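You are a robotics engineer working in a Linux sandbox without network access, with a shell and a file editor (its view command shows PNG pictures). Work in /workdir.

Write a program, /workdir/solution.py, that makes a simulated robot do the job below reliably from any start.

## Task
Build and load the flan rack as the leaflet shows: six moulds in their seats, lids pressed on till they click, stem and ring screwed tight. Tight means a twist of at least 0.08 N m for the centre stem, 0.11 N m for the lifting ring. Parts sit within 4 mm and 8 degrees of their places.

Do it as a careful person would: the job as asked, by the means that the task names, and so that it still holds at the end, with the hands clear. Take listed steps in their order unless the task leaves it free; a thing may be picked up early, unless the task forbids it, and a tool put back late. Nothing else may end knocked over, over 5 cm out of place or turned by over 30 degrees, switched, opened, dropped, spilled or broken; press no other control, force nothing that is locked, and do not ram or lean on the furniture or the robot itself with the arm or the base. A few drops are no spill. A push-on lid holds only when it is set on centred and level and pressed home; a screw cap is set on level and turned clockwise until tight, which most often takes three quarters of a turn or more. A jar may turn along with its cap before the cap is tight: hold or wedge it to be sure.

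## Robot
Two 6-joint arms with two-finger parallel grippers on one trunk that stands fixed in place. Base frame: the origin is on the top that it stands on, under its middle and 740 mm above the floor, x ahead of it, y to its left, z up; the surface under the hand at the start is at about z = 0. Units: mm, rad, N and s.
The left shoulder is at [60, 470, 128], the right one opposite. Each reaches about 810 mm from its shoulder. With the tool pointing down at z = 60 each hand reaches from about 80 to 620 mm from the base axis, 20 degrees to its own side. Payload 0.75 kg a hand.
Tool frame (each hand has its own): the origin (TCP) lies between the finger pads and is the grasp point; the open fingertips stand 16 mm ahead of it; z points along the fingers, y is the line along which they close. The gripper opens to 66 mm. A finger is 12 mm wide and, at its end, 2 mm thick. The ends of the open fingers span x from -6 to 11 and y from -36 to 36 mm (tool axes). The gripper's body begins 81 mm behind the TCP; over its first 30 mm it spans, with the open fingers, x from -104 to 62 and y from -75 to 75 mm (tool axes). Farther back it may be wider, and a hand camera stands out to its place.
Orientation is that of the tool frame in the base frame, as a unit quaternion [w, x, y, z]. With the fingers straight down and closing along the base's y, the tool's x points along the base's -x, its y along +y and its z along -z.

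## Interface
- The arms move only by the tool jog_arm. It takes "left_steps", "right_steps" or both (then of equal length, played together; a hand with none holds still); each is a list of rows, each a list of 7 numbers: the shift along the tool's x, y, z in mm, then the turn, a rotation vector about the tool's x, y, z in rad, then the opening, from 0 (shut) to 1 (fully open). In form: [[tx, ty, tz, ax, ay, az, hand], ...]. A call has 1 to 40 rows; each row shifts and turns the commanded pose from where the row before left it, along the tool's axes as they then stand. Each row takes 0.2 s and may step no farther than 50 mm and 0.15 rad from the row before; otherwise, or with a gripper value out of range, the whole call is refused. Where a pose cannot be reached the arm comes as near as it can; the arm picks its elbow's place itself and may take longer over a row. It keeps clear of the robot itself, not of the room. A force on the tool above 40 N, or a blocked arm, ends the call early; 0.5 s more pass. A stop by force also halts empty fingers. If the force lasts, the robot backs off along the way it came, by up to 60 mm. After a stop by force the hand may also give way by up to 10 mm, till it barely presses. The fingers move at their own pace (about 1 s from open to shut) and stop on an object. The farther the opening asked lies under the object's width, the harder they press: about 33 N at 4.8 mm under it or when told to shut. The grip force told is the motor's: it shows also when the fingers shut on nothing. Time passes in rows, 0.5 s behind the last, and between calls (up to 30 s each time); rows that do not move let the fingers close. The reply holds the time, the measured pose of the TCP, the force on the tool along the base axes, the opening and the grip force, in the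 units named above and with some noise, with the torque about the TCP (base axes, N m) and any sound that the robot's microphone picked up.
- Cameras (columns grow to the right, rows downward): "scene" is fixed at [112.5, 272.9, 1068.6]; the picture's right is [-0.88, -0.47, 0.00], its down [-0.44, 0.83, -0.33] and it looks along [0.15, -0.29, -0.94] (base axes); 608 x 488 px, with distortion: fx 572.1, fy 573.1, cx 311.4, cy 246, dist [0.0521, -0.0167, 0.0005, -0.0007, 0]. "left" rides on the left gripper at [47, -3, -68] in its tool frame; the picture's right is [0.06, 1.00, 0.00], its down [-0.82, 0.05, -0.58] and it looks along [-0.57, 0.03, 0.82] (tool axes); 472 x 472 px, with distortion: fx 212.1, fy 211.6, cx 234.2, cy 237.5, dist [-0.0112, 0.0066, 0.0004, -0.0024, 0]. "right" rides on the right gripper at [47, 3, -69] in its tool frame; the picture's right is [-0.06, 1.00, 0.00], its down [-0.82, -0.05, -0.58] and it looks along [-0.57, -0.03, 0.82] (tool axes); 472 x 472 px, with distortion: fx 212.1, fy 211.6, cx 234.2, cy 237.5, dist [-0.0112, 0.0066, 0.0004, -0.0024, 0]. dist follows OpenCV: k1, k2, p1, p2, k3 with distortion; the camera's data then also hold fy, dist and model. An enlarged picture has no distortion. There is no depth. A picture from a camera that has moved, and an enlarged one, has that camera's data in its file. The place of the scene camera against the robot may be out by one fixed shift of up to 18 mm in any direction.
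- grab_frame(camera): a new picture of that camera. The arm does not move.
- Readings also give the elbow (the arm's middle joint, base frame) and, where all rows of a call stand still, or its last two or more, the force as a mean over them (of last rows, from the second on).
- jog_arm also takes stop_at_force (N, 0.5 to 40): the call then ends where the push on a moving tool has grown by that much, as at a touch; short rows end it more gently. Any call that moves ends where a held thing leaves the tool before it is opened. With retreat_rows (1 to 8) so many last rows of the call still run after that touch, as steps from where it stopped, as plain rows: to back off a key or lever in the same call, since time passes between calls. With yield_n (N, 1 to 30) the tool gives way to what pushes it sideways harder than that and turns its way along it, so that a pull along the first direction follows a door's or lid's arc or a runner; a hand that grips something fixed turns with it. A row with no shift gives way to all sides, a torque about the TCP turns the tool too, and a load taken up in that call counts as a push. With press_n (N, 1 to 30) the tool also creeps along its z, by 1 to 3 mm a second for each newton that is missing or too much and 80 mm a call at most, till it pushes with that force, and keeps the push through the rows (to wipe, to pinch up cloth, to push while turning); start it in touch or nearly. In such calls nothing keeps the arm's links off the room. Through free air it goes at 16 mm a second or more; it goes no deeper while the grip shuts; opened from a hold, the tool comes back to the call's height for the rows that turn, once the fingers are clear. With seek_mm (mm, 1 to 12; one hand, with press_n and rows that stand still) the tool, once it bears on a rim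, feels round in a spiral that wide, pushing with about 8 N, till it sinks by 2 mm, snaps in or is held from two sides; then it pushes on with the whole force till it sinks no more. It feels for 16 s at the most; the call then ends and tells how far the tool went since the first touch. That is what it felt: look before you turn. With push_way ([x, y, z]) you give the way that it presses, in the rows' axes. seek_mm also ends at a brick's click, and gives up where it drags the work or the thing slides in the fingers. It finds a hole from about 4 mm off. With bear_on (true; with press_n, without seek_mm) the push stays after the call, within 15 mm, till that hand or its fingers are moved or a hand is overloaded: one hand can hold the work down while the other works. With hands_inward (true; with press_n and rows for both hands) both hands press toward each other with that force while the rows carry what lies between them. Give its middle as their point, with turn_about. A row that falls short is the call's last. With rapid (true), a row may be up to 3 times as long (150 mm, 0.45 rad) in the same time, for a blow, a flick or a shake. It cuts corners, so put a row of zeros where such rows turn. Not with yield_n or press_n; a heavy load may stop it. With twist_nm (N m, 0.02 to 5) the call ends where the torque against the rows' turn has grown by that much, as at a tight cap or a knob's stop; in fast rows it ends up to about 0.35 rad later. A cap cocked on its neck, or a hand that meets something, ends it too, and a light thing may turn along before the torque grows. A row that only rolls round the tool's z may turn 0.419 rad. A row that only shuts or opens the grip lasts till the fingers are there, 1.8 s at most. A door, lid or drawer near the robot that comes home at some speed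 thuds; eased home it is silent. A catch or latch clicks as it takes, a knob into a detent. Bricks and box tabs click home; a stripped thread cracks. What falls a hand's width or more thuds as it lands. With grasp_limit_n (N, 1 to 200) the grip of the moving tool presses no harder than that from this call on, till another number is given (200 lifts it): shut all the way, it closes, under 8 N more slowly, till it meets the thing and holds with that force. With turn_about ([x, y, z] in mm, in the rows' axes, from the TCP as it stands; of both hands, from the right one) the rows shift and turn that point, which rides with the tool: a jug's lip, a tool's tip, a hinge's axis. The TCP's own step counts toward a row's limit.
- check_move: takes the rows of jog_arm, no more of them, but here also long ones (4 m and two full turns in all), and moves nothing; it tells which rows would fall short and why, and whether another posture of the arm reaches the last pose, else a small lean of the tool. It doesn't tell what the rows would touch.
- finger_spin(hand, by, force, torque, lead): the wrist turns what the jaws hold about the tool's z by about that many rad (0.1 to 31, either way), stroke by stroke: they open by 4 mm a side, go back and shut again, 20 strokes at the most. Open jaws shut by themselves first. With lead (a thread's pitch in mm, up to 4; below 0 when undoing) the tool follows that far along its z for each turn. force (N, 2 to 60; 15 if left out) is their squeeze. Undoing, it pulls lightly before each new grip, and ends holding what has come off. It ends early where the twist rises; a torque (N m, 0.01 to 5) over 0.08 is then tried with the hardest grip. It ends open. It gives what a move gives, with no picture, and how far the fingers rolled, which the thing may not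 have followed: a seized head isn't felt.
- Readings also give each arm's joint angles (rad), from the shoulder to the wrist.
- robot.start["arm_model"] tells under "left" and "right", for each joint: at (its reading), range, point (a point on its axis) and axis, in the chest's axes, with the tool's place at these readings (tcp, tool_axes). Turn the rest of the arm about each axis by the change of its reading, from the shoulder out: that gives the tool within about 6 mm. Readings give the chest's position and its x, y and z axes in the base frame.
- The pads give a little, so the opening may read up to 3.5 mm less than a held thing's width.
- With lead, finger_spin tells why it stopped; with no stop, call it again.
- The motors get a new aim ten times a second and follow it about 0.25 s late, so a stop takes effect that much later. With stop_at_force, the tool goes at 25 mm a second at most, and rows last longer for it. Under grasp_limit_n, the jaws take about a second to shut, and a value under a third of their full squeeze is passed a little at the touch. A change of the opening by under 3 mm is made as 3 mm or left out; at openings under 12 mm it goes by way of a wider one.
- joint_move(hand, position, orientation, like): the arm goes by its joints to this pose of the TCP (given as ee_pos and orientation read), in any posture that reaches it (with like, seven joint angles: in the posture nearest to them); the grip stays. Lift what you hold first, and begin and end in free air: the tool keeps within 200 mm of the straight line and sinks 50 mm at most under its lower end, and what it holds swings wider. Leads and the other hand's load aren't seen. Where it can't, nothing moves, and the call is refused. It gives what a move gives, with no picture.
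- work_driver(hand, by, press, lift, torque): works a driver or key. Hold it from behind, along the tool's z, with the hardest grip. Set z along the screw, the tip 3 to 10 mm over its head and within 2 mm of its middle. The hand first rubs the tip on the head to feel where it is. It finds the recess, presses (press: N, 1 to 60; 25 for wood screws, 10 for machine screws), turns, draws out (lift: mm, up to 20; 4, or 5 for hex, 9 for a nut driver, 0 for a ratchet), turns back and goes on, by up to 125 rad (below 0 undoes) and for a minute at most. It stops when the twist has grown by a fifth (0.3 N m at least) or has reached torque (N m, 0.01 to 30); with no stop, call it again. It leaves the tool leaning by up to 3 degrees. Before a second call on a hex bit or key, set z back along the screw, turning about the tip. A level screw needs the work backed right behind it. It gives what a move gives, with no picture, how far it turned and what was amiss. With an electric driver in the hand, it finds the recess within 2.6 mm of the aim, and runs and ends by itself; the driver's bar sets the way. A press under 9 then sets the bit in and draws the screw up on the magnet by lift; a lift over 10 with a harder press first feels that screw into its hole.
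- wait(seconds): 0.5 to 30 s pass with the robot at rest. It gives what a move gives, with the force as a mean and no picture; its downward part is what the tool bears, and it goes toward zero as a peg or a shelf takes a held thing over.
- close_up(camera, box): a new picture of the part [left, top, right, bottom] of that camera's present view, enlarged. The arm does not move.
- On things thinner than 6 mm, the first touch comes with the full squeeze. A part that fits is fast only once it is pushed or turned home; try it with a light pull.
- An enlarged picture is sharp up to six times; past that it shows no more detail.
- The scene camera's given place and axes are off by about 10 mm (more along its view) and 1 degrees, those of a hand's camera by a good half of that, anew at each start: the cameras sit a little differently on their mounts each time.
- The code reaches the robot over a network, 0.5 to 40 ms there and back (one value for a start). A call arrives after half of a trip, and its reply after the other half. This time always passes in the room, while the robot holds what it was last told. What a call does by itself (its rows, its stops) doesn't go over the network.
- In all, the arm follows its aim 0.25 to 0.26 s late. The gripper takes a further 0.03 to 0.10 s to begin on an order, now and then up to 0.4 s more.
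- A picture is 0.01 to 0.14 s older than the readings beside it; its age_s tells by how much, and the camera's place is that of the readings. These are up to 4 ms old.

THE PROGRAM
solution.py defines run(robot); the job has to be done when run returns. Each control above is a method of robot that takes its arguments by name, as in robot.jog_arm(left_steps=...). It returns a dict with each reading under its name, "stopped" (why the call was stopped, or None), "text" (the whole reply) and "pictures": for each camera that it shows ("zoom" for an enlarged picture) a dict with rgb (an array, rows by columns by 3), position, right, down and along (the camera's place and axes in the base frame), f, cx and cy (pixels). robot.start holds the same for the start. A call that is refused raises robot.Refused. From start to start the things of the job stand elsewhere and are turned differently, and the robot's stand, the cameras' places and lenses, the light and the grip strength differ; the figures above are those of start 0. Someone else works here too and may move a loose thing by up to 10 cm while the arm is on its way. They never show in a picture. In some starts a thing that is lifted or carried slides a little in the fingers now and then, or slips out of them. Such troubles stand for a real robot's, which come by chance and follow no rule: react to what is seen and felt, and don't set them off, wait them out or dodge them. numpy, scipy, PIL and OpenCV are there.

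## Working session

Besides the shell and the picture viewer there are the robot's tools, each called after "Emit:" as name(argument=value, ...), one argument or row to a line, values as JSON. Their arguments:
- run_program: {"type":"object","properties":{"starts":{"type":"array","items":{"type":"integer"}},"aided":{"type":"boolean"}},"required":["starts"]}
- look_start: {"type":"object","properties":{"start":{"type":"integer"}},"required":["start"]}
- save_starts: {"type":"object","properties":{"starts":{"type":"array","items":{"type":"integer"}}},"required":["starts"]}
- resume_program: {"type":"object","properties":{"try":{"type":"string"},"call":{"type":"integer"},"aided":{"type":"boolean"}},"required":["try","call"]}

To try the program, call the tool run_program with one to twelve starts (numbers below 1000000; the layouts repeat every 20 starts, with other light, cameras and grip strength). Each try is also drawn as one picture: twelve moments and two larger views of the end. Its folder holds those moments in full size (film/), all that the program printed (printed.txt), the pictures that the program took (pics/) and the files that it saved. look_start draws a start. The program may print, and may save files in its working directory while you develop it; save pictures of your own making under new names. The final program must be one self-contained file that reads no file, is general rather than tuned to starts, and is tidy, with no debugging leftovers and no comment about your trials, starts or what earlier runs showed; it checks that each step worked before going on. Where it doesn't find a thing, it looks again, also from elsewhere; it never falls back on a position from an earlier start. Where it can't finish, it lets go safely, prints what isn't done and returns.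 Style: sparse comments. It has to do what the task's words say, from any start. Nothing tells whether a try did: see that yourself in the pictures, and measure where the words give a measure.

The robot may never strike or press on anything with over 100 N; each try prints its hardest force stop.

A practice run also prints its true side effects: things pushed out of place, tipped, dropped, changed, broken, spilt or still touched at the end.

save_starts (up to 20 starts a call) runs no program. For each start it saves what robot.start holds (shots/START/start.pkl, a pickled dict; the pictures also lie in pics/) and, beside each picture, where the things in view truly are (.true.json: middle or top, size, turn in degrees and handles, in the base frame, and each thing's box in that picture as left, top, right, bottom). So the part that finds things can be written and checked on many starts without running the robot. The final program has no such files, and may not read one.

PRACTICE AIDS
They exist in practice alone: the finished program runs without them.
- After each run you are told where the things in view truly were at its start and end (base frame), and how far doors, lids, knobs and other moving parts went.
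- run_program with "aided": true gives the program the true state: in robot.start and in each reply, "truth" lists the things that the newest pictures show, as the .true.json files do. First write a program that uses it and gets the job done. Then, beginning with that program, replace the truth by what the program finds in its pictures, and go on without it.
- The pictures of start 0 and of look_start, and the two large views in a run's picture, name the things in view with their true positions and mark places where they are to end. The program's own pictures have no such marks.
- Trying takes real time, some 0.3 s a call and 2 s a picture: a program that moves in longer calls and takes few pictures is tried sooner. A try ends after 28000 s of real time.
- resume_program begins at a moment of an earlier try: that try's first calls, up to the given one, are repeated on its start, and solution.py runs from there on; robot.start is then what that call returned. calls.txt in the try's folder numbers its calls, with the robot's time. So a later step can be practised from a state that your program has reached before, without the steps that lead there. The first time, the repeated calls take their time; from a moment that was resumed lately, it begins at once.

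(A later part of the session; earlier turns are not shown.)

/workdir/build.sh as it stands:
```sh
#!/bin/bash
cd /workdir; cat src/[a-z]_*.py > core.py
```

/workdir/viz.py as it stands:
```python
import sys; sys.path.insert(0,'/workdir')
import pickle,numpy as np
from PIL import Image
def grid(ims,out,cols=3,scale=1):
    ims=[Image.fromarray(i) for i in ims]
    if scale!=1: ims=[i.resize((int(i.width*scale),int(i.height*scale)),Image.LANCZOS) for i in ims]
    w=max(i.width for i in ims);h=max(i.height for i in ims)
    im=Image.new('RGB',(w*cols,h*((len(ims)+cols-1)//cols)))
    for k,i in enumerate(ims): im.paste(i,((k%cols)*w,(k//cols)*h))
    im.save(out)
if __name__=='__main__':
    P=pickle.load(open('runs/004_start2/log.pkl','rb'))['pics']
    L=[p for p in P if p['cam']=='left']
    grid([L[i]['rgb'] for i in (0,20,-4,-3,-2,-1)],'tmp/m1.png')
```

```bash
cd /workdir; cat src/i_hands.py src/j_job.py; cat sm.sh lg.sh ov.py
```

```text
# ---------------------------------------------------------------- picking and placing

PAD = np.array([2.5, 0, 10])  # where the fingers bear on a part
ON_AXIS = np.array([0.5, 0, 10])  # the same for a part that the wrist is to turn
# For each part: the height at which the pads take it, its width there, and the opening to come with.
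GRIPS = {BASE: (23.5, 5.6, 24), UPPER: (15.5, 22, 42), MOULD: (34, 52, 66), LID: (16, 14, 36),
         PILLAR: (57, 14, 36), STEM: (60, 14, 34), SLEEVE: (24, 18.4, 38), RING: (8, 22, 44)}
YAWS = np.arange(0, 360, 15) * DEG
ROLL_END = 2.8
LID_SEAT = 35.5


def crowding(gap):
    return 0.1 * (18 - min(gap, 18)) ** 2


class Worker(Table):
    base = upper = None

    def refit(self, thing, views, spread, least=0.25, reaches=(10, 5, 3, 2)):
        """Updates a standing thing from pictures; False if it isn't there."""
        pose = thing.pose
        views = [self.shade(view, thing) for view in views]
        fit = fit_shape(thing.shape, pose, views, doubt(pose, Pose(thing.shape.middle(pose)), spread), reaches)
        if fit.score > least and fit.count > 25:
            thing.pose = fit.pose
        return fit.score > least and fit.count > 25

    def refit_held(self, arm, view):
        """Updates how the held part sits in the fingers; False if it has gone."""
        thing, fits = arm.held, []
        view = self.shade(view, thing)
        for spread, reaches in (([1, 0.3, 1, 0.01, 0.025, 0.02], (6, 3, 2)), ([4, 0.5, 5, 0.02, 0.15, 0.05], (24, 12, 6, 3, 2))):
            spread = doubt(thing.pose, arm.pose @ Pose(PAD), spread)
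            fits.append(fit_shape(thing.shape, thing.pose, [view], spread, reaches))
        fit = fits[1] if fits[1].score > fits[0].score + 0.04 else fits[0]
        if fit.score > 0.2:
            thing.pose = fit.pose
        return fit.score > 0.2

    def holds(self, arm):
        return abs(arm.opening - GRIPS[arm.held.shape][1] + 1.5) < 4

    def check_held(self, arm, view=None):
        if not self.holds(arm) or not self.refit_held(arm, view or arm.look(arm.held.cloud)):
            raise Trouble(f"the {arm.held.shape.name} left the fingers")

    def check_rack(self, view):
        """Updates the whole rack from a picture of its top tier."""
        top = self.upper or self.base
        local = top.local
        if not self.refit(top, [view], [2.5, 2.5, 1.5, 0.012, 0.012, 0.025], reaches=(14, 7, 4, 2)):
            raise Trouble("the rack is not where it was")
        if top.carrier:
            self.base.pose, top.local = top.pose @ local.inv, local

    def inspect(self, arm, thing, turn=0.0):
        """A picture of a thing from above, out of the way of everything."""
        target, room = thing.shape.middle(thing.pose), self.gauge(arm)
        out = bearing(target - arm.chain.shoulder) + turn

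        def spot(yaw, lean):
            poses = (arm.viewpoint(target, out + yaw * DEG, lean * DEG, distance, (0 if arm.held else 10) * DEG)
                     for distance in range(170, 500, 15))
            return next((pose for pose in poses if pose.p[2] > 180), None)

        def cost(way):
            pose = spot(*way)
            if pose is None or pose.p[0] > 380 or pose.p[0] < 70:
                return np.inf
            return effort(arm, pose) + crowding(room(pose) - 8) + 0.04 * abs(way[0]) + 0.2 * abs(way[1] - 8)

        self.travel(arm, spot(*min(itertools.product((0, -30, 30, -70, 70, -110, 110), (8, -8, 16, 24, 34, 44)), key=cost)))
        return arm.look(thing.cloud)

    def grasp_pose(self, thing, yaw, lean, pad=PAD):
        R = pointing(0, lean)
        return thing.pose @ level(UP * GRIPS[thing.shape][0], yaw) @ Pose(-R @ pad, R)

    def holds_on(self, thing, leans):
        """The ways (yaw, lean) to take a thing as it stands or lies."""
        if thing.pose.tilt < 45 * DEG:
            return list(itertools.product(YAWS, np.array(leans) * DEG))
        flat = bearing(thing.pose.R.T @ UP)
        ways = itertools.product((flat, flat + np.pi), np.r_[-75:-45:5, 50:80:5] * DEG)
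        return [way for way in ways if self.grasp_pose(thing, *way).axis[2] < -np.cos(38 * DEG)]

    def pick(self, arm, thing, leans=(0, 10, 20, 30)):
        """Takes a thing, after a close look at it, and lifts it a little."""
        opening = GRIPS[thing.shape][2]
        room = self.gauge(arm, opening, ignore=[thing], floor=-30)

        def cost(way):
            poses = [self.grasp_pose(thing, *way) + height * UP for height in (0, 20, 45)]
            return effort(arm, *poses[::2]) + 30 * abs(way[1]) + crowding(min(map(room, poses)))

        way = min(self.holds_on(thing, leans), key=cost)
        arm.grip = opening
        self.travel(arm, self.grasp_pose(thing, *way) + 45 * UP)
        tip = 0.02 if thing.shape in (PILLAR, STEM, BASE) and thing.pose.tilt < 0.1 else 0.08
        for height, slack in ((22, 5), (0, 2)):
            if not self.refit(thing, [arm.look(thing.cloud)], [slack, slack, 2, tip, tip, 0.05], reaches=(4 * slack, 8, 4, 2)):
                raise Trouble(f"the {thing.shape.name} is not where it was")
            goal = self.grasp_pose(thing, *way)
            arm.lower(goal + height * UP, learn=1 if height else 0.7)
        self.shut_on(arm, thing, goal)
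        arm.held = thing
        thing.hand_to(arm)
        # The fingers centre the part and square it to their faces.
        centre = thing.local(UP * GRIPS[thing.shape][0]) * [1, 0, 1]
        R = swing(thing.local.axis, unit(thing.local.axis * [1, 0, 1])) @ thing.local.R
        thing.local = Pose(centre - R[:, 2] * GRIPS[thing.shape][0], R)
        arm.lift(30 * UP)
        self.check_held(arm)

    def shut_on(self, arm, thing, goal):
        for _ in range(3):
            if (np.abs(goal.inv(arm.pose(PAD)) - PAD) < [1.2, 1.5, 2]).all():
                break
            arm.lower(goal)
        arm.set_grip(0)
        if abs(arm.opening - GRIPS[thing.shape][1] + 1.5) > 4:
            raise Trouble(f"the fingers missed the {thing.shape.name}")

    def place(self, arm, support, seat, depth, slack=0.8, yaws=YAWS):
        """Sets the held part on a seat of the support, into which it sinks by depth."""
        thing = arm.held
        room = self.gauge(arm, GRIPS[thing.shape][2], floor=0, load=False)

        def tool(yaw, height):
            return support.pose @ seat @ level(height * UP, yaw) @ thing.local.inv

        def cost(yaw):
            poses = [tool(yaw, height) for height in (0, depth + 8, depth + 22)]
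            return effort(arm, *poses) + crowding(min(map(room, poses)))

        def offset():
            return (support.pose @ seat).inv(thing.pose.p)

        def look():
            view = arm.look(np.vstack([(self.upper or self.base).cloud, thing.cloud]))
            self.check_held(arm, view)
            if thing.shape is not UPPER:
                self.check_rack(view)

        yaw = min(yaws, key=cost)
        outward = (support.pose(seat.p) - self.base.pose.p) * [0.6, 0.6, 0]
        self.travel(arm, tool(yaw, depth + 26) + outward * bool(self.upper))
        look()
        arm.lower(tool(yaw, depth + 12), learn=1)
        for _ in range(4):
            look()
            for attempt in range(7):
                arm.lower(tool(yaw, depth + 4))
                x, y, height = offset()
                if np.hypot(x, y) < slack + 0.1 * attempt and depth + 1 < height < depth + 7:
                    break
            arm.shift((depth - 4.5 - height) * UP, speed=2.5)
            if offset()[2] > depth - 2.2:
                arm.shift(-4 * UP, speed=2)
            log("offset", attempt, np.array([x, y, height]), offset())
            if offset()[2] < depth - 2.2:
                if depth > 6:
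                    arm.shift((6 - depth - 2) * UP)
                    log("bottom", offset())
                return
            arm.lift(14 * UP)
        raise Trouble(f"the {thing.shape.name} doesn't go into its place")

    def press(self, arm):
        """Pushes down, a little harder each time, till it snaps."""
        for _ in range(14):
            reply = arm.shift(-3 * UP, speed=1.5)
            if any(word in reply["text"] for word in ("snap", "click")):
                return True
            if reply["stopped"] or reply[arm.side + "_ft_force"][2] > 35:
                break
        return False

    def release(self, arm, carrier):
        thing = arm.held
        arm.relax()
        thing.hand_to(carrier)
        arm.held = None
        arm.set_grip(GRIPS[thing.shape][2])

    def leave(self, arm, support, seat):
        """Lets go, backs off and sees that the part sits in its place."""
        thing = arm.held
        self.release(arm, support)
        arm.lift(30 * unit(UP - arm.pose.axis))
        view = arm.look(np.vstack([(self.upper or self.base).cloud, thing.cloud]))
        if thing.shape is not UPPER:
            self.check_rack(view)
        if not self.refit(thing, [view], [1.5, 1.5, 2.5, 0.03, 0.03, 0.02]):
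            raise Trouble(f"the {thing.shape.name} is not in its place")
        log("seated", thing.shape.name, thing.local.p - seat.p, thing.local.tilt / DEG)
        if thing.shape is MOULD:
            thing.local = seat @ level(0 * UP, thing.local.yaw)
            self.refit(thing, [view], [1.2, 1.2, 0.1, 0.002, 0.002, 0.01])
        return thing

    def regrip(self, arm, thing, yaws):
        """Takes a screwed part anew, with the wrist wound back."""
        arm.grip = GRIPS[thing.shape][2]
        options = [(arm.chain.reach(self.grasp_pose(thing, yaw, 0, ON_AXIS)), yaw) for yaw in yaws]
        yaw = min((q[5], yaw) for q, yaw in options if q is not None and q[5] > -ROLL_END)[1]
        above = self.grasp_pose(thing, yaw, 0, ON_AXIS) + 18 * UP
        if apart(arm.pose.p, above.p) < 8 and arm.pose.axis[2] < -0.995:
            arm.lift((above.p - arm.pose.p)[2] * UP)
            arm.roll(arm.chain.reach(above, margin=0)[5] - arm.aim[5], 0.35)
        else:
            self.travel(arm, above)
        view = arm.look()
        self.check_rack(view)
        self.refit(thing, [view], [0.5, 0.5, 2, 0.01, 0.01, 0.1])
        log("screwed", thing.local.p)
        goal = self.grasp_pose(thing, yaw, 0, ON_AXIS)
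        arm.lower(goal)
        self.shut_on(arm, thing, goal)
        arm.shift(-4 * UP)

    def screw(self, arm, thing, twist, yaws):
        """Turns a part clockwise, stroke by stroke, till it takes that twist; the fingers slip before it can strip."""
        snug = tight = False
        for _ in range(18):
            self.regrip(arm, thing, yaws)
            start = arm.q[5]
            if snug:
                snug = tight = bool(arm.roll(0.9, 0.03, twist_nm=twist + 0.01)["stopped"])
            else:
                snug = bool(arm.roll(ROLL_END - arm.aim[5], 0.16, twist_nm=0.06)["stopped"])
            if tight:
                arm.roll(0.4, 0.04)
            thing.local = thing.local @ level(0 * UP, start - arm.q[5])
            arm.relax()
            arm.set_grip(GRIPS[thing.shape][2])
            if tight:
                arm.lift(40 * UP)
                return
        raise Trouble(f"the {thing.shape.name} doesn't get tight")


# ---------------------------------------------------------------- the job

CALIBRATION_VIEWS = ((0, -10, 0, 270), (-70, -10, 15, 230), (-70, -10, -15, 260), (0, 15, 0, 220), (0, -10, 20, 240),
                     (70, -10, 15, 260), (70, -10, -15, 230), (0, -25, 0, 220), (0, -10, -20, 240), (0, 0, 0, 190))
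# Places of the tool (x, y, lean) from which each arm's side of the table is searched.
SURVEY = {"left": ((240, 170, 0), (380, 210, 8), (380, 420, 8), (230, 400, 0)),
          "right": ((110, -190, 0), (250, -170, 0), (350, -130, 22), (370, -360, 22), (240, -390, 0))}
STOCK = {"left": {MOULD: 6, PILLAR: 3}, "right": {UPPER: 1, LID: 6, STEM: 1, SLEEVE: 1, RING: 1}}


class Job(Worker):
    def __init__(self, robot):
        super().__init__()
        self.robot = robot
        self.left, self.right = Arm(robot, "left"), Arm(robot, "right")
        self.base = self.upper = None

    def other(self, arm):
        return self.right if arm is self.left else self.left

    def park(self, arm):
        spot = Pose([240, np.sign(arm.chain.shoulder[1]) * 340, 215], pointing(0))
        if norm(arm.pose.p - spot.p) > 30:
            self.travel(arm, spot)

    def use(self, arm):
        self.park(self.other(arm))
        return arm

    def sight_base(self, arm):
        for x, y in ((240, 90), (330, 60), (220, -30), (150, 60), (330, 190)):
            arm.go(within_reach(arm, Pose([x, y * np.sign(arm.chain.shoulder[1]), 230], pointing(0))))
            for fit in find_racks(arm.look(), BASE):
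                return fit.pose.p * [1, 1, 0]
        raise Trouble("the footed rack is not to be seen")

    def calibrate(self, arm):
        """Looks at the footed rack from all sides to learn how far the arm's readings are off."""
        centre = self.base.pose.p if self.base else self.sight_base(arm)
        for _ in range(4):
            arm.chain.errors[:] = 0
            out, sightings, views = bearing(centre - arm.chain.shoulder), [], []
            for yaw, lean, side, distance in CALIBRATION_VIEWS:
                for tilt in np.arange(0, 55, 5) * DEG:
                    turn = Pose(centre, rot(np.cross(heading(out), UP) * tilt) @ rot(heading(out) * side * DEG))
                    goal = turn @ arm.viewpoint(0 * UP, out + yaw * DEG, lean * DEG, distance)
                    goal.p[2] = max(goal.p[2], 190)
                    if arm.chain.reach(goal) is not None:
                        arm.go(goal)
                        views.append(arm.look())
                        for fit in find_racks(views[-1], BASE)[:1]:
                            sightings.append((arm.q, views[-1].pose.inv @ fit.pose))
                        break
            if len(sightings) >= 8:
                for view in views:
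                    view.pose, view.blockers = arm.chain.told_mount, []
                fingers = fit_shape(Fingers(arm.opening), Pose(), views[::2], [5, 5, 5, 0.01, 0.01, 0.015], (24, 12, 6, 3, 2))
                fingers = arm.chain.told_mount.inv @ fingers.pose
                rack, fitting = arm.chain.calibrate(sightings, fingers)
                if self.base and apart(rack.p, self.base.pose.p) < 35:
                    rack, fitting = arm.chain.calibrate(sightings, fingers, self.base.pose)
                if fitting.sum() >= 8 and fitting[-2:].any():
                    self.things = [thing for thing in self.things if thing is not self.base]
                    self.base = Thing(BASE, rack)
                    self.things.append(self.base)
                    return
            centre = self.sight_base(arm)
        raise Trouble(f"the {arm.side} arm's camera and readings don't agree")

    def survey(self, arm, fallen=False):
        """Finds all loose parts on this arm's side anew."""
        stock = STOCK[arm.side]
        self.things = [thing for thing in self.things if thing.carrier or thing.shape not in stock]
        arm.grip, views = FULL_OPENING, []
        centre = (300, np.sign(arm.chain.shoulder[1]) * 250)
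        for shift, yaw in (((0, 0, 0), 0), ((-25, 70, 0), 30), ((-25, -70, 0), -30)):
            for x, y, lean in SURVEY[arm.side]:
                self.travel(arm, within_reach(arm, Pose([x, y, 215], pointing(yaw * DEG, lean * DEG)) + shift))
                views += [arm.zoom(box) for box in ((0, 0, 256, 256), (215, 0, 471, 256))]
            for shape in stock:
                if self.missing(arm, shape):
                    taken = [(thing.shape, thing.pose) for thing in self.things]
                    for fit in detect(shape, views, centre, (280, 300), self.missing(arm, shape) + 3, taken, fallen or yaw):
                        self.confirm(arm, Thing(shape, fit.pose), fit.merit)
            if not any(self.missing(arm, shape) for shape in stock):
                return
        raise Trouble("not to be found: " + ", ".join(shape.name for shape in stock if self.missing(arm, shape)))

    def missing(self, arm, shape):
        return STOCK[arm.side][shape] - sum(thing.shape is shape for thing in self.things)

    def confirm(self, arm, thing, merit):
        """Adds a find to the things, a doubtful one only after a closer look."""
        if merit > 0.12 and self.missing(arm, thing.shape):
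            tip = 0.03 if thing.shape in (PILLAR, STEM) else 0.1
            if merit > 0.42 or self.refit(thing, [self.inspect(arm, thing)], [4, 4, 3, tip, tip, 0.08], 0.34, (20, 10, 5, 3)):
                self.things.append(thing)

    def prepare(self):
        for arm in (self.left, self.right):
            self.calibrate(self.use(arm))
            self.survey(arm)
        self.fence()

    def centre_base(self):
        """Carries the footed rack to where both arms reach all over it."""
        base = self.base
        arm = self.use(min((self.left, self.right), key=lambda arm: apart(arm.chain.shoulder, base.pose.p)))
        cloud = np.vstack([thing.cloud for thing in self.things if thing is not base])

        def cost(spot):
            gap = norm(cloud[:, :2] - spot[:2], axis=1).min() - BASE.radius
            return apart(spot, (215, 0)) + abs(spot[1]) + 4 * max(30 - gap, 0)

        spot = min((np.array([x, y, 0.0]) for x in range(175, 270, 10) for y in range(-40, 41, 10)), key=cost)
        self.pick(arm, base, leans=(0, 10, 20))
        goal = level(spot, base.pose.yaw - wrap(base.pose.yaw - np.pi / 3, TURN / 3)) @ base.local.inv
        self.travel(arm, goal + 32 * UP)
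        arm.lower(goal + 12 * UP, learn=1)
        arm.lower(goal + -3 * UP, learn=0)
        self.release(arm, None)
        arm.lift(60 * UP, speed=15)
        self.refit(base, [arm.look()], [3, 3, 2, 0.01, 0.01, 0.05])

    def fetch(self, arm, shape, **options):
        thing = min(self.loose(shape), key=lambda thing: apart(thing.pose.p, self.base.pose.p))
        self.pick(self.use(arm), thing, **options)
        return thing

    def fit_stem(self):
        arm = self.right
        stem = self.fetch(arm, STEM)
        self.place(arm, self.base, Pose(20 * UP), 8)
        self.leave(arm, self.base, Pose(20 * UP))
        self.screw(arm, stem, 0.08, YAWS)

    def load_mould(self, rack, k):
        seat = Pose(SEATS[k] + (16 if rack is self.base else 4) * UP)
        self.fetch(self.left, MOULD, leans=(12, 20, 30))
        self.place(self.left, rack, seat, 5, 1.3)
        return self.leave(self.left, rack, seat)

    def press_lid(self, mould):
        arm, seat = self.right, Pose(LID_SEAT * UP)
        self.fetch(arm, LID, leans=(0, 10, 20, 30) if mould.carrier is self.base else (10, 20, 30))
        self.place(arm, mould, seat, 4.5, 0.6)
        log("SNAP", self.press(arm), (mould.pose @ seat).inv(arm.held.pose.p))
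        return self.leave(arm, mould, seat)

    def stand_pillar(self, k):
        seat = Pose(PEGS[k] + 16 * UP)
        self.fetch(self.left, PILLAR)
        self.place(self.left, self.base, seat, 14)
        return self.leave(self.left, self.base, seat)

    def fit_upper(self):
        arm, seat = self.use(self.right), Pose(84 * UP)
        self.check_rack(self.inspect(arm, self.base))
        self.fetch(arm, UPPER)
        self.place(arm, self.base, seat, 70, 1.0, yaws=np.arange(3) * TURN / 3)
        self.upper = self.leave(arm, self.base, seat)

    def fit_sleeve(self):
        arm, seat = self.right, Pose(24 * UP)
        self.fetch(arm, SLEEVE)
        self.place(arm, self.upper, seat, 46, 1.3)
        return self.leave(arm, self.upper, seat)

    def fit_ring(self):
        arm, seat = self.right, Pose(62 * UP)
        ring = self.fetch(arm, RING)
        self.place(arm, self.upper, seat, 8)
        self.leave(arm, self.upper, seat)
        self.screw(arm, ring, 0.11, (0, np.pi))
#!/bin/bash
for d in runs/$1*; do echo "== $d"; grep -E 'CHECK|seated|offset|bottom|SNAP|Trouble|Error|stopped|heard|False|TROUBLE' $d/log.txt | grep -v raise | sed -E 's/([0-9]\.[0-9])[0-9]+/\1/g; s/\[ +/[/g; s/ +/ /g; s/CHECKPOINT ([a-z0-9]*) t=/<\1>/; s/> jog_arm.*(heard|stopped)/\1/; s/stopped in row.*torque grew.*/twist/; s/^ ?([0-9]+) (seated|offset|bottom|SNAP)/\2/' | cut -c1-120 | tr '\n' ';' ; echo; done
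#!/bin/bash
# run from to [grep -v pattern]
awk -v a=$2 -v b=$3 '$1+0>=a && $1+0<=b' runs/$1*/log.txt | grep -Ev "${4:-zzzz}" | sed -E 's/ trail .*//; s/\[ +/[/g; s/ +/ /g; s/footed rack/base/' | cut -c1-${W:-170}
import sys,glob,numpy as np
from PIL import Image
from viz import grid
d=glob.glob('runs/'+sys.argv[1]+'*')[0]
fs=[f for n in sys.argv[2:] for f in sorted(glob.glob(f'{d}/ov/{n if "_" in n else n.zfill(4)}*'))]
grid([np.array(Image.open(f).convert('RGB').resize((470,470))) for f in fs],'tmp/m1.png',min(len(fs),3))
```

```bash
cd /workdir; ./build.sh; cat solution.py
```

```text
import sys; sys.path.insert(0,'/workdir')
from harness import *
@guarded
def run(robot):
    play(Job(Spy(robot)),None,None)
```

Emit:
run_program(
  starts=[0,1,5],
)

```text
start 0: the program ran to its end; ended at 141 s after 119 calls; force stops 0; side effects: none; picture: runs/022_start0/film.png
truly, at the start (base frame, mm): footed flan rack middle [307.0, 53.0, 15.0], turned 88.0 degrees; pillar middle [285.0, 190.0, 47.0], turned -90.0 degrees; pillar middle [375.0, 190.0, 47.0], turned -90.0 degrees; pillar middle [465.0, 190.0, 47.0], turned -90.0 degrees; upper flan rack middle [402.0, -151.0, 20.0], turned -96.0 degrees; flan mould middle [280.0, 365.0, 28.0], turned -90.0 degrees; flan mould middle [264.0, 267.0, 28.0], turned 45.0 degrees; flan mould middle [375.0, 365.0, 28.0], turned -90.0 degrees; flan mould middle [375.0, 277.0, 28.0], turned -90.0 degrees; flan mould middle [470.0, 365.0, 28.0], turned -90.0 degrees; flan mould middle [470.0, 277.0, 28.0], turned -90.0 degrees; stem sleeve middle [374.0, -266.0, 25.0], turned -169.0 degrees; mould lid middle [302.0, -377.0, 19.0], turned -87.0 degrees; mould lid middle [306.0, -467.0, 19.0], turned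 -87.0 degrees; mould lid middle [381.0, -329.0, 19.0], turned 86.0 degrees; mould lid middle [401.0, -463.0, 19.0], turned -87.0 degrees
truly, at the end (base frame, mm): footed flan rack middle [307.0, 53.0, 15.0], turned 88.0 degrees; pillar middle [285.0, 190.0, 47.0], turned -90.0 degrees; pillar middle [375.0, 190.0, 47.0], turned -90.0 degrees; pillar middle [465.0, 190.0, 47.0], turned -90.0 degrees; upper flan rack middle [402.0, -151.0, 20.0], turned -96.0 degrees; flan mould middle [280.0, 365.0, 28.0], turned -90.0 degrees; flan mould middle [264.0, 267.0, 28.0], turned 45.0 degrees; flan mould middle [375.0, 365.0, 28.0], turned -90.0 degrees; flan mould middle [375.0, 277.0, 28.0], turned -90.0 degrees; flan mould middle [470.0, 365.0, 28.0], turned -90.0 degrees; flan mould middle [470.0, 277.0, 28.0], turned -90.0 degrees; stem sleeve middle [374.0, -266.0, 25.0], turned -169.0 degrees; mould lid middle [302.0, -377.0, 19.0], turned -87.0 degrees; mould lid middle [306.0, -467.0, 19.0], turned -87.0 degrees; mould lid middle [381.0, -329.0, 19.0], turned 86.0 degrees; mould lid middle [401.0, -463.0, 19.0], turned -87.0 degrees
core.Trouble: not to be found: ring

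start 1: the program ran to its end; ended at 508 s after 292 calls; force stops 0; side effects: none; picture: runs/022_start1/film.png
truly, at the start (base frame, mm): footed flan rack middle [228.0, 24.0, 15.0], turned 170.0 degrees; pillar middle [225.0, 228.0, 47.0], turned -91.0 degrees; pillar middle [315.0, 228.0, 47.0], turned -91.0 degrees; pillar middle [405.0, 227.0, 47.0], turned -91.0 degrees; upper flan rack middle [424.0, -6.0, 20.0], turned -90.0 degrees; flan mould middle [222.0, 403.0, 28.0], turned -91.0 degrees; flan mould middle [221.0, 315.0, 28.0], turned -91.0 degrees; flan mould middle [317.0, 403.0, 28.0], turned -91.0 degrees; flan mould middle [316.0, 315.0, 28.0], turned -91.0 degrees; flan mould middle [412.0, 402.0, 28.0], turned -91.0 degrees; flan mould middle [411.0, 314.0, 28.0], turned -91.0 degrees; stem sleeve middle [315.0, -195.0, 9.0], turned 171.0 degrees; mould lid middle [253.0, -325.0, 19.0], turned -95.0 degrees; mould lid middle [246.0, -415.0, 19.0], turned -95.0 degrees; mould lid middle [348.0, -333.0, 19.0], turned -95.0 degrees; mould lid middle [340.0, -422.0, 19.0], turned -95.0 degrees
truly, at the end (base frame, mm): footed flan rack middle [227.0, -1.0, 15.0], turned -151.0 degrees; pillar middle [225.0, 228.0, 47.0], turned -91.0 degrees; pillar middle [315.0, 228.0, 47.0], turned -91.0 degrees; pillar middle [405.0, 227.0, 47.0], turned -91.0 degrees; upper flan rack middle [424.0, -6.0, 20.0], turned -90.0 degrees; flan mould middle [222.0, 403.0, 28.0], turned -91.0 degrees; flan mould middle [205.0, 39.0, 36.0], turned -124.0 degrees; flan mould middle [317.0, 403.0, 28.0], turned -91.0 degrees; flan mould middle [202.0, -42.0, 36.0], turned -4.0 degrees; flan mould middle [412.0, 402.0, 28.0], turned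 -91.0 degrees; flan mould middle [275.0, -3.0, 36.0], turned -5.0 degrees; stem sleeve middle [315.0, -195.0, 9.0], turned 171.0 degrees; mould lid middle [282.0, -275.0, 19.0], turned -97.0 degrees; mould lid middle [245.0, -415.0, 19.0], turned -95.0 degrees; mould lid middle [347.0, -333.0, 19.0], turned -95.0 degrees; mould lid middle [340.0, -423.0, 19.0], turned -95.0 degrees
core.Trouble: the lid is not where it was

start 5: the program ran to its end; ended at 800 s after 475 calls; force stops 0; side effects: none; picture: runs/022_start5/film.png
truly, at the start (base frame, mm): footed flan rack middle [225.0, 83.0, 15.0], turned -177.0 degrees; pillar middle [230.0, 277.0, 47.0], turned -92.0 degrees; pillar middle [320.0, 275.0, 47.0], turned -92.0 degrees; pillar middle [410.0, 272.0, 47.0], turned -92.0 degrees; upper flan rack middle [415.0, 7.0, 20.0], turned -93.0 degrees; flan mould middle [230.0, 452.0, 28.0], turned -92.0 degrees; flan mould middle [227.0, 364.0, 28.0], turned -92.0 degrees; flan mould middle [325.0, 450.0, 28.0], turned -92.0 degrees; flan mould middle [322.0, 362.0, 28.0], turned -92.0 degrees; flan mould middle [420.0, 447.0, 28.0], turned -92.0 degrees; flan mould middle [417.0, 359.0, 28.0], turned -92.0 degrees; stem sleeve middle [299.0, -191.0, 25.0], turned -117.0 degrees; mould lid middle [230.0, -278.0, 19.0], turned -86.0 degrees; mould lid middle [235.0, -368.0, 19.0], turned -86.0 degrees; mould lid middle [324.0, -272.0, 19.0], turned -86.0 degrees; mould lid middle [401.0, -360.0, 19.0], turned -87.0 degrees
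truly, at the end (base frame, mm): footed flan rack middle [204.0, -4.0, 15.0], turned -151.0 degrees; pillar middle [239.0, 55.0, 55.0], turned 162.0 degrees; upper flan rack middle [205.0, -5.0, 105.0], turned -26.0 degrees; flan mould middle [325.0, 450.0, 28.0], turned -92.0 degrees; flan mould middle [420.0, 447.0, 28.0], turned -92.0 degrees; stem sleeve middle [205.0, -4.0, 134.0], turned -79.0 degrees; mould lid middle [235.0, -368.0, 19.0], turned -86.0 degrees; mould lid middle [401.0, -360.0, 19.0], turned -87.0 degrees; mould lid middle [486.0, -374.0, 15.0], turned -7.0 degrees; centre stem middle [204.0, -4.0, 85.0], turned -57.0 degrees; lifting ring middle [159.0, -11.0, 105.0], turned 90.0 degrees; flan rack board middle [323.0, 370.0, 4.0], turned -92.0 degrees; cork trivet middle [416.0, 6.0, 4.0], turned -93.0 degrees; flan rack board middle [325.0, -280.0, 9.0], turned -87.0 degrees; yellow t-shirt middle [620.0, 475.0, 36.0], its own corners (two of the hem, then the upper outer ends) [[541.0, 472.0, 5.0], [613.0, 479.0, 5.0], [667.0, 375.0, 5.0], [567.0, 553.0, 5.0]], the middle of its top edge [703.0, 450.0, 9.0], 20% lying open
core.Trouble: the ring is not in its place
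```

```bash
cd /workdir; ./sm.sh 022; ./lg.sh 022_start0 0 200 'lower|travel|calib' | tail -30
```

```text
== runs/022_start0
 85 refit ring False 0.2/206 [240.7 -279.0 21.1] t100.9 y88 moved [0.6 1.9 5.7] [-0.9 9.5 -4.5]; 102 refit ring False 0.3/206 [240.9 -277.4 19.2] t102.0 y86 moved [-0.2 0.2 -1.0] [4.0 0.5 -1.2]; 119 refit ring False 0.3/207 [240.9 -277.4 19.5] t102.0 y86 moved [-0.2 0.1 -2.5] [-2.4 0.1 1.6];core.Trouble: not to be found: ring;
== runs/022_start1
 83 refit lid False 0.2/266 [450.7 -457.9 13.4] t7.9 y-0 moved [-2.3 -2.2 2.7] [4.0 -0.9 -0.3]; 87 refit ring False 0.2/176 [68.9 -207.7 12.3] t83.0 y21 moved [0.3 -2.5 -1.1] [-0.6 -9.3 -0.2]; 105 <prepare>137; 122 <centre>164;offset 6 [-0.1 -0.5 13.5] [0.4 0.2 4.6];bottom [-0.1 -0.1 1.5];seated stem [-0.3 0.2 -0.5] 0.1; 205 twist; 214 twist; 219 <stem>363;offset 0 [-0.2 -1.1 9.5] [-1.1 -1.0 0.5];seated mould [-0.7 -0.7 0.6] 0.2; 240 <mould0>404;offset 5 [-0.0 -0.2 9.9] [-1.6 -0.1 2.1];seated mould [-0.8 0.6 0.7] 0.2; 266 <mould1>453;offset 1 [-0.7 -0.6 10.3] [-1.6 -1.5 1.5];seated mould [-0.0 -1.0 0.5] 0.4; 289 <mould2>498; 292 refit lid False 0.0/248 [234.5 -332.3 7.4] t1.3 y-0 moved [0.3 1.3 0.0] [0.9 0.8 0.0];core.Trouble: the lid is not where it was;
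== runs/022_start5
 45 refit mould False 0.1/385 [558.6 205.2 5.0] t6.0 y-0 moved [-0.4 -0.8 -4.0] [-0.3 -0.5 0.0]; 51 refit pillar False 0.2/173 [561.0 215.3 0.8] t4.3 y-0 moved [0.1 2.9 0.3] [2.8 -2.3 -0.4]; 102 <prepare>131; 119 <centre>156;offset 1 [0.6 0.2 13.3] [-0.3 -0.1 3.5];bottom [0.1 -0.2 -0.4];seated stem [-0.3 0.2 -0.3] 0.0; 184 twist; 194 twist; 199 <stem>326;offset 1 [-0.8 -0.6 8.7] [-0.6 -0.1 0.4];seated mould [-1.1 -0.2 0.8] 0.4; 220 <mould0>366;offset 2 [0.5 -0.2 9.6] [-0.5 -0.8 1.1];seated mould [0.1 -0.8 1.1] 0.2; 242 <mould1>406;offset 2 [0.8 0.1 6.7] [-0.1 -0.5 0.2];seated mould [0.6 1.0 0.9] 0.2; 265 <mould2>452;offset 3 [-0.0 0.4 6.9] [-0.4 1.9 2.3]; 288 heard: snap;SNAP True [-1.4 3.9 1.1];seated lid [-0.3 0.6 1.1] 0.2; 293 <lid0>503;offset 1 [-0.2 0.4 7.0] [-0.5 -0.1 1.9]; 313 heard: snap;SNAP True [3.2 0.8 -0.2];seated lid [0.2 1.1 0.9] 0.5; 318 <lid1>540;offset 1 [-0.5 0.5 6.5] [-0.1 -0.3 2.2]; 341 heard: snap;SNAP True [3.2 -1.1 0.1];seated lid [0.6 -1.1 0.9] 0.5; 346 <lid2>580;offset 0 [-0.0 0.2 17.6] [-0.0 -0.1 10.0];bottom [-0.4 0.2 0.4];seated pillar [0.4 0.5 -0.7] 0.6; 367 <pillar0>614;offset 1 [-0.8 0.1 16.4] [-0.5 0.3 11.4];bottom [-0.6 -0.2 1.0];seated pillar [-0.9 0.7 -1.4] 0.2; 388 <pillar1>646;offset 3 [0.6 -0.7 17.2] [0.2 -0.6 9.4];bottom [-0.1 -0.4 -0.2];seated pillar [-0.4 0.2 -1.2] 0.3; 411 <pillar2>686;offset 0 [-0.9 0.0 73.9] [-0.8 -0.1 67.0];bottom [0.9 -1.1 15.2];seated upper rack [0.1 -1.0 9.5] 0.4; 436 <upper>733;offset 0 [-1.0 -0.2 49.1] [-1.0 -0.5 42.9];bottom [0.7 -0.2 9.5];seated sleeve [-0.5 -0.5 3.3] 0.7; 456 <sleeve>765;offset 0 [-0.4 -0.3 12.2] [-0.2 -0.4 4.0];bottom [-0.2 -0.6 0.4]; 475 refit ring False 0.0/99 [216.3 -0.0 153.3] t0.2 y65 moved [0.1 0.1 -1.8] [0.2 -0.0 -0.0];core.Trouble: the ring is not in its place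;
 pillar [374.9 195.8 8.1] t0.2 y-0 
 pillar [465.2 197.1 7.8] t0.2 y-0
 73 refit upper rack True 0.58/810 [403.7 -145.8 7.9] t0.2 y115 moved [-0.8 0.4 0.0] [0.4 -0.2 0.1]
 75 refit lid True 0.44/257 [519.0 -365.0 8.3] t0.5 y0 moved [-1.4 -0.1 -0.2] [-0.2 -0.2 0.0]
 77 refit lid True 0.58/262 [383.2 -323.7 10.6] t0.1 y0 moved [0.2 0.7 1.5] [0.3 0.1 0.0]
 79 refit lid True 0.59/260 [309.4 -462.3 10.3] t0.2 y-0 moved [-0.7 -0.7 1.0] [-0.4 -0.9 0.0]
 81 refit lid True 0.43/257 [532.4 -459.7 8.8] t0.6 y0 moved [-2.0 0.0 -0.0] [-0.7 -0.1 0.0]
 83 refit stem True 0.44/167 [501.1 -280.5 3.8] t0.1 y0 moved [3.9 1.5 -4.7] [1.4 -0.2 0.1]
 85 refit ring False 0.23/206 [240.7 -279.0 21.1] t100.9 y88 moved [0.6 1.9 5.7] [-0.9 9.5 -4.5]
 102 refit ring False 0.31/206 [240.9 -277.4 19.2] t102.0 y86 moved [-0.2 0.2 -1.0] [4.0 0.5 -1.2]
 119 refit ring False 0.32/207 [240.9 -277.4 19.5] t102.0 y86 moved [-0.2 0.1 -2.5] [-2.4 0.1 1.6]
 119 Traceback (most recent call last):
 File "/workdir/harness.py", line 71, in run
 try:f(robot)
 ~^^^^^^^
 File "solution.py", line 5, in run
 play(Job(Spy(robot)),None,None)
 ~~~~^^^^^^^^^^^^^^^^^^^^^^^^^^^
 File "/workdir/harness.py", line 85, in play
 f();save(job,n)
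 ~^^
 File "/workdir/core.py", line 1353, in prepare
 self.survey(arm)
 ~~~~~~~~~~~^^^^^
 File "/workdir/harness.py", line 37, in g
 r=f(s,*a,**k)
 File "/workdir/core.py", line 1338, in survey
 raise Trouble("not to be found: " + ", ".join(shape.name for shape in stock if self.missing(arm, shape)))
core.Trouble: not to be found: ring
```

View /workdir/runs/022_start5/film.png

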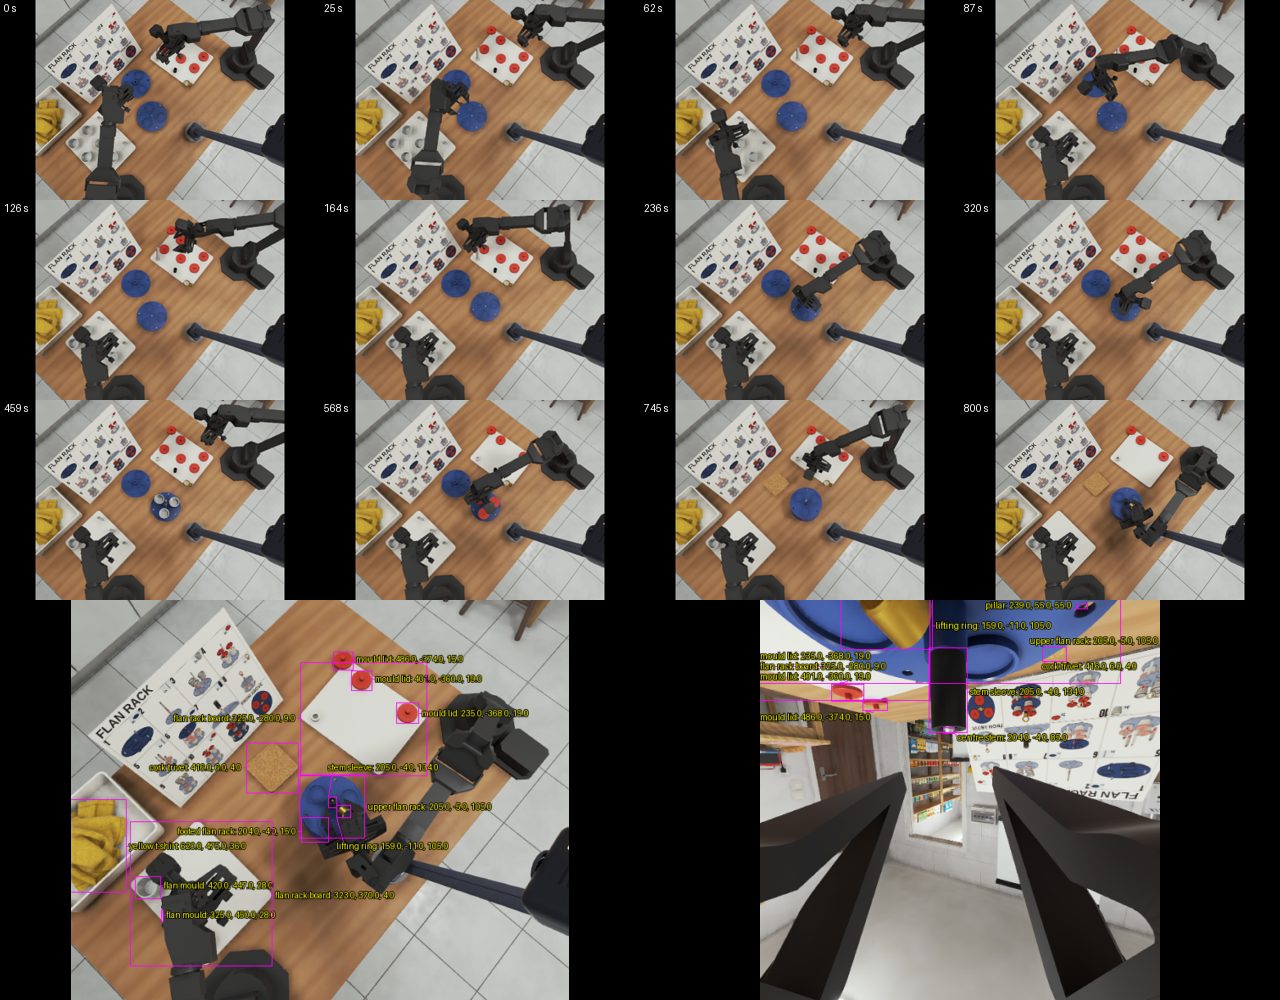

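```bash
cd /workdir; W=190 ./lg.sh 022_start5 412 476 'travel'; python3 ov.py 022_start5 0427_held 0429_held 0436_fit 0460_fit 0466_held 0470_held; ls runs/022_start5/ov | tail -32 | tr '\n' ' '
```

```text
 414 refit base True 0.47/233 [213.9 1.6 0.2] t0.3 y59 moved [-1.0 0.1 -0.6] [-0.1 0.1 -0.4]
 416 refit upper rack True 0.60/721 [425.0 13.7 8.2] t0.1 y-3 moved [0.2 0.4 0.8] [0.2 -0.1 0.1]
 417 lower right [425.4 14.3 56.0] miss [-3.1 2.4 -0.9] [0.0 0.5 -0.1]
 418 refit upper rack True 0.58/686 [425.1 13.9 8.4] t0.1 y-3 moved [0.1 0.1 0.2] [0.0 -0.0 -0.0]
 419 lower right [425.5 14.4 34.2] miss [1.2 0.4 1.3] [0.4 -0.0 -0.1]
 420 lower right [425.5 14.4 34.2] miss [1.5 -0.6 0.6] [-0.0 0.1 0.0]
 421 lower right [425.5 14.4 34.2] miss [0.7 -0.8 0.7] [-0.3 0.1 -0.1]
 423 lift right [0.0 0.0 30.0] miss [-0.3 -1.8 -12.8]
 424 held upper rack True ['0.56/553', '0.56/553'] pad [1.6 -0.0 9.6] axis [-9.7 -0.1] moved [-0.4 -0.0 -0.0] open 21.0
 426 held upper rack True ['0.58/553', '0.58/553'] pad [1.6 -0.1 9.6] axis [-9.7 -0.1] moved [0.0 -0.0 0.0] open 21.0
 427 lower right [213.3 2.4 191.4] miss [2.0 -1.7 -16.8] [-1.9 -0.0 -0.3]
 428 held upper rack True ['0.57/553', '0.57/553'] pad [1.6 -0.1 9.6] axis [-9.7 -0.1] moved [0.0 0.0 -0.0] open 21.0
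 429 lower right [213.3 2.4 183.4] miss [-0.5 -0.8 -0.1] [0.1 -0.1 0.4]
 430 offset 0 [-0.9 0.0 73.9] [-0.8 -0.1 67.0]
 431 bottom [0.9 -1.1 15.2]
 434 lift right [1.0 -2.8 29.9] miss [3.0 -0.9 14.2]
 435 refit upper rack True 0.38/663 [214.5 1.6 93.7] t0.7 y63 moved [-0.4 -0.7 -4.0] [-2.3 0.5 3.1]
 435 seated upper rack [0.1 -1.0 9.5] 0.43842933004858303
 436 CHECKPOINT upper t=733
 438 refit sleeve True 0.64/222 [310.3 -186.7 11.1] t0.7 y-0 moved [0.4 -1.7 0.4] [0.7 0.7 0.0]
 439 lower right [309.7 -184.7 67.1] miss [1.3 3.9 11.7] [2.1 -1.0 -0.1]
 440 refit sleeve True 0.69/215 [310.2 -186.7 10.8] t0.7 y-0 moved [-0.1 -0.1 -0.3] [-0.0 -0.0 -0.0]
 441 lower right [309.5 -184.7 44.9] miss [-0.4 0.8 -0.3] [0.0 -0.2 -0.1]
 443 lift right [0.0 0.0 30.0] miss [1.2 -0.4 -0.3]
 444 held sleeve True ['0.51/169', '0.51/169'] pad [2.8 0.3 10.3] axis [0.1 0.4] moved [-0.5 0.1 1.1] open 17.4
 446 held sleeve True ['0.43/122', '0.43/121'] pad [2.6 0.2 10.7] axis [0.0 0.3] moved [-0.1 -0.1 0.4] open 17.4
 446 refit upper rack True 0.62/625 [214.7 0.5 93.5] t0.3 y65 moved [0.2 -1.1 -0.3] [0.9 0.4 1.8]
 447 lower right [213.3 1.9 210.1] miss [1.4 1.7 -10.8] [-1.9 -0.2 -0.5]
 448 held sleeve True ['0.49/118', '0.49/119'] pad [2.6 0.2 10.7] axis [0.0 0.2] moved [0.0 0.0 0.0] open 17.4
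 448 refit upper rack True 0.62/554 [214.5 0.4 93.6] t0.5 y65 moved [-0.1 -0.0 0.1] [0.1 0.1 0.0]
 449 lower right [213.2 1.6 202.3] miss [-0.2 -0.9 -0.9] [0.0 0.1 -0.0]
 450 offset 0 [-1.0 -0.2 49.1] [-1.0 -0.5 42.9]
 451 bottom [0.7 -0.2 9.5]
 454 lift right [0.0 -0.5 30.0] miss [-0.3 -1.6 3.2]
 455 refit upper rack True 0.60/687 [214.8 0.3 93.5] t0.4 y65 moved [0.2 -0.2 -0.1] [-0.1 -0.1 0.0]
 455 refit sleeve True 0.58/106 [215.2 -0.5 120.9] t1.1 y35 moved [-0.3 -1.4 -4.8] [-1.2 0.5 0.0]
 455 seated sleeve [-0.5 -0.5 3.3] 0.7349296782378961
 456 CHECKPOINT sleeve t=765
 458 refit ring True 0.29/206 [185.8 -181.2 21.8] t103.1 y110 moved [0.3 -0.6 1.1] [5.0 1.4 -0.6]
 459 lower right [200.8 -177.9 49.0] miss [0.9 2.0 8.2] [1.7 -0.8 -0.2]
 460 refit ring True 0.27/206 [185.6 -181.3 22.1] t103.1 y110 moved [-0.2 -0.1 0.3] [-0.0 -0.0 -0.1]
 461 lower right [200.6 -178.0 27.3] miss [0.2 -0.3 0.1] [0.0 0.0 0.3]
 463 lift right [0.0 0.0 30.0] miss [1.6 -0.8 -1.1]
 464 held ring True ['0.18/132', '0.32/133'] pad [1.7 0.2 8.5] axis [-53.9 0.6] moved [-0.9 0.1 -1.3] open 21.0
 466 held ring True ['0.39/92', '0.47/94'] pad [-1.3 -0.1 12.4] axis [-52.4 -1.8] moved [-3.3 0.1 4.4] open 21.0
 466 refit upper rack True 0.66/77 [214.9 0.2 93.4] t0.6 y64 moved [0.2 -0.1 -0.2] [0.1 0.2 -0.2]
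 467 lower right [204.9 4.6 187.3] miss [0.1 0.5 -0.3] [-0.3 -0.5 0.1]
 468 held ring True ['0.46/95', '0.47/92'] pad [-1.4 -0.1 12.6] axis [-52.4 -1.9] moved [-0.1 0.0 0.1] open 21.0
 468 refit upper rack True 0.56/275 [215.2 0.6 93.0] t0.4 y64 moved [0.3 0.4 -0.4] [-0.4 -0.1 0.1]
 469 lower right [204.9 5.7 178.8] miss [0.1 -0.5 0.2] [-0.1 -0.1 0.2]
 470 offset 0 [-0.4 -0.3 12.2] [-0.2 -0.4 4.0]
 471 bottom [-0.2 -0.6 0.4]
 474 lift right [-14.9 6.8 25.2] miss [-1.5 1.9 -5.1]
 475 refit upper rack True 0.52/341 [215.3 0.4 92.8] t0.4 y64 moved [0.0 -0.2 -0.2] [0.0 -0.0 0.1]
 475 refit ring False 0.06/99 [216.3 -0.0 153.3] t0.2 y65 moved [0.1 0.1 -1.8] [0.2 -0.0 -0.0]
 475 Traceback (most recent call last):
0396_held_pillar.jpg 0398_fit_footed.jpg 0398_held_pillar.jpg 0400_fit_footed.jpg 0400_held_pillar.jpg 0410_fit_footed.jpg 0410_fit_pillar.jpg 0414_fit_footed.jpg 0416_fit_upper.jpg 0418_fit_upper.jpg 0424_held_upper.jpg 0426_held_upper.jpg 0428_held_upper.jpg 0435_fit_upper.jpg 0438_fit_sleeve.jpg 0440_fit_sleeve.jpg 0444_held_sleeve.jpg 0446_fit_upper.jpg 0446_held_sleeve.jpg 0448_fit_upper.jpg 0448_held_sleeve.jpg 0455_fit_sleeve.jpg 0455_fit_upper.jpg 0458_fit_ring.jpg 0460_fit_ring.jpg 0464_held_ring.jpg 0466_fit_upper.jpg 0466_held_ring.jpg 0468_fit_upper.jpg 0468_held_ring.jpg 0475_fit_ring.jpg 0475_fit_upper.jpg 
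```

```bash
cd /workdir; python3 ov.py 022_start5 0414_fit 0428_held 0435_fit 0446_fit 0460_fit 0468_held
```

```text
(no output)
```

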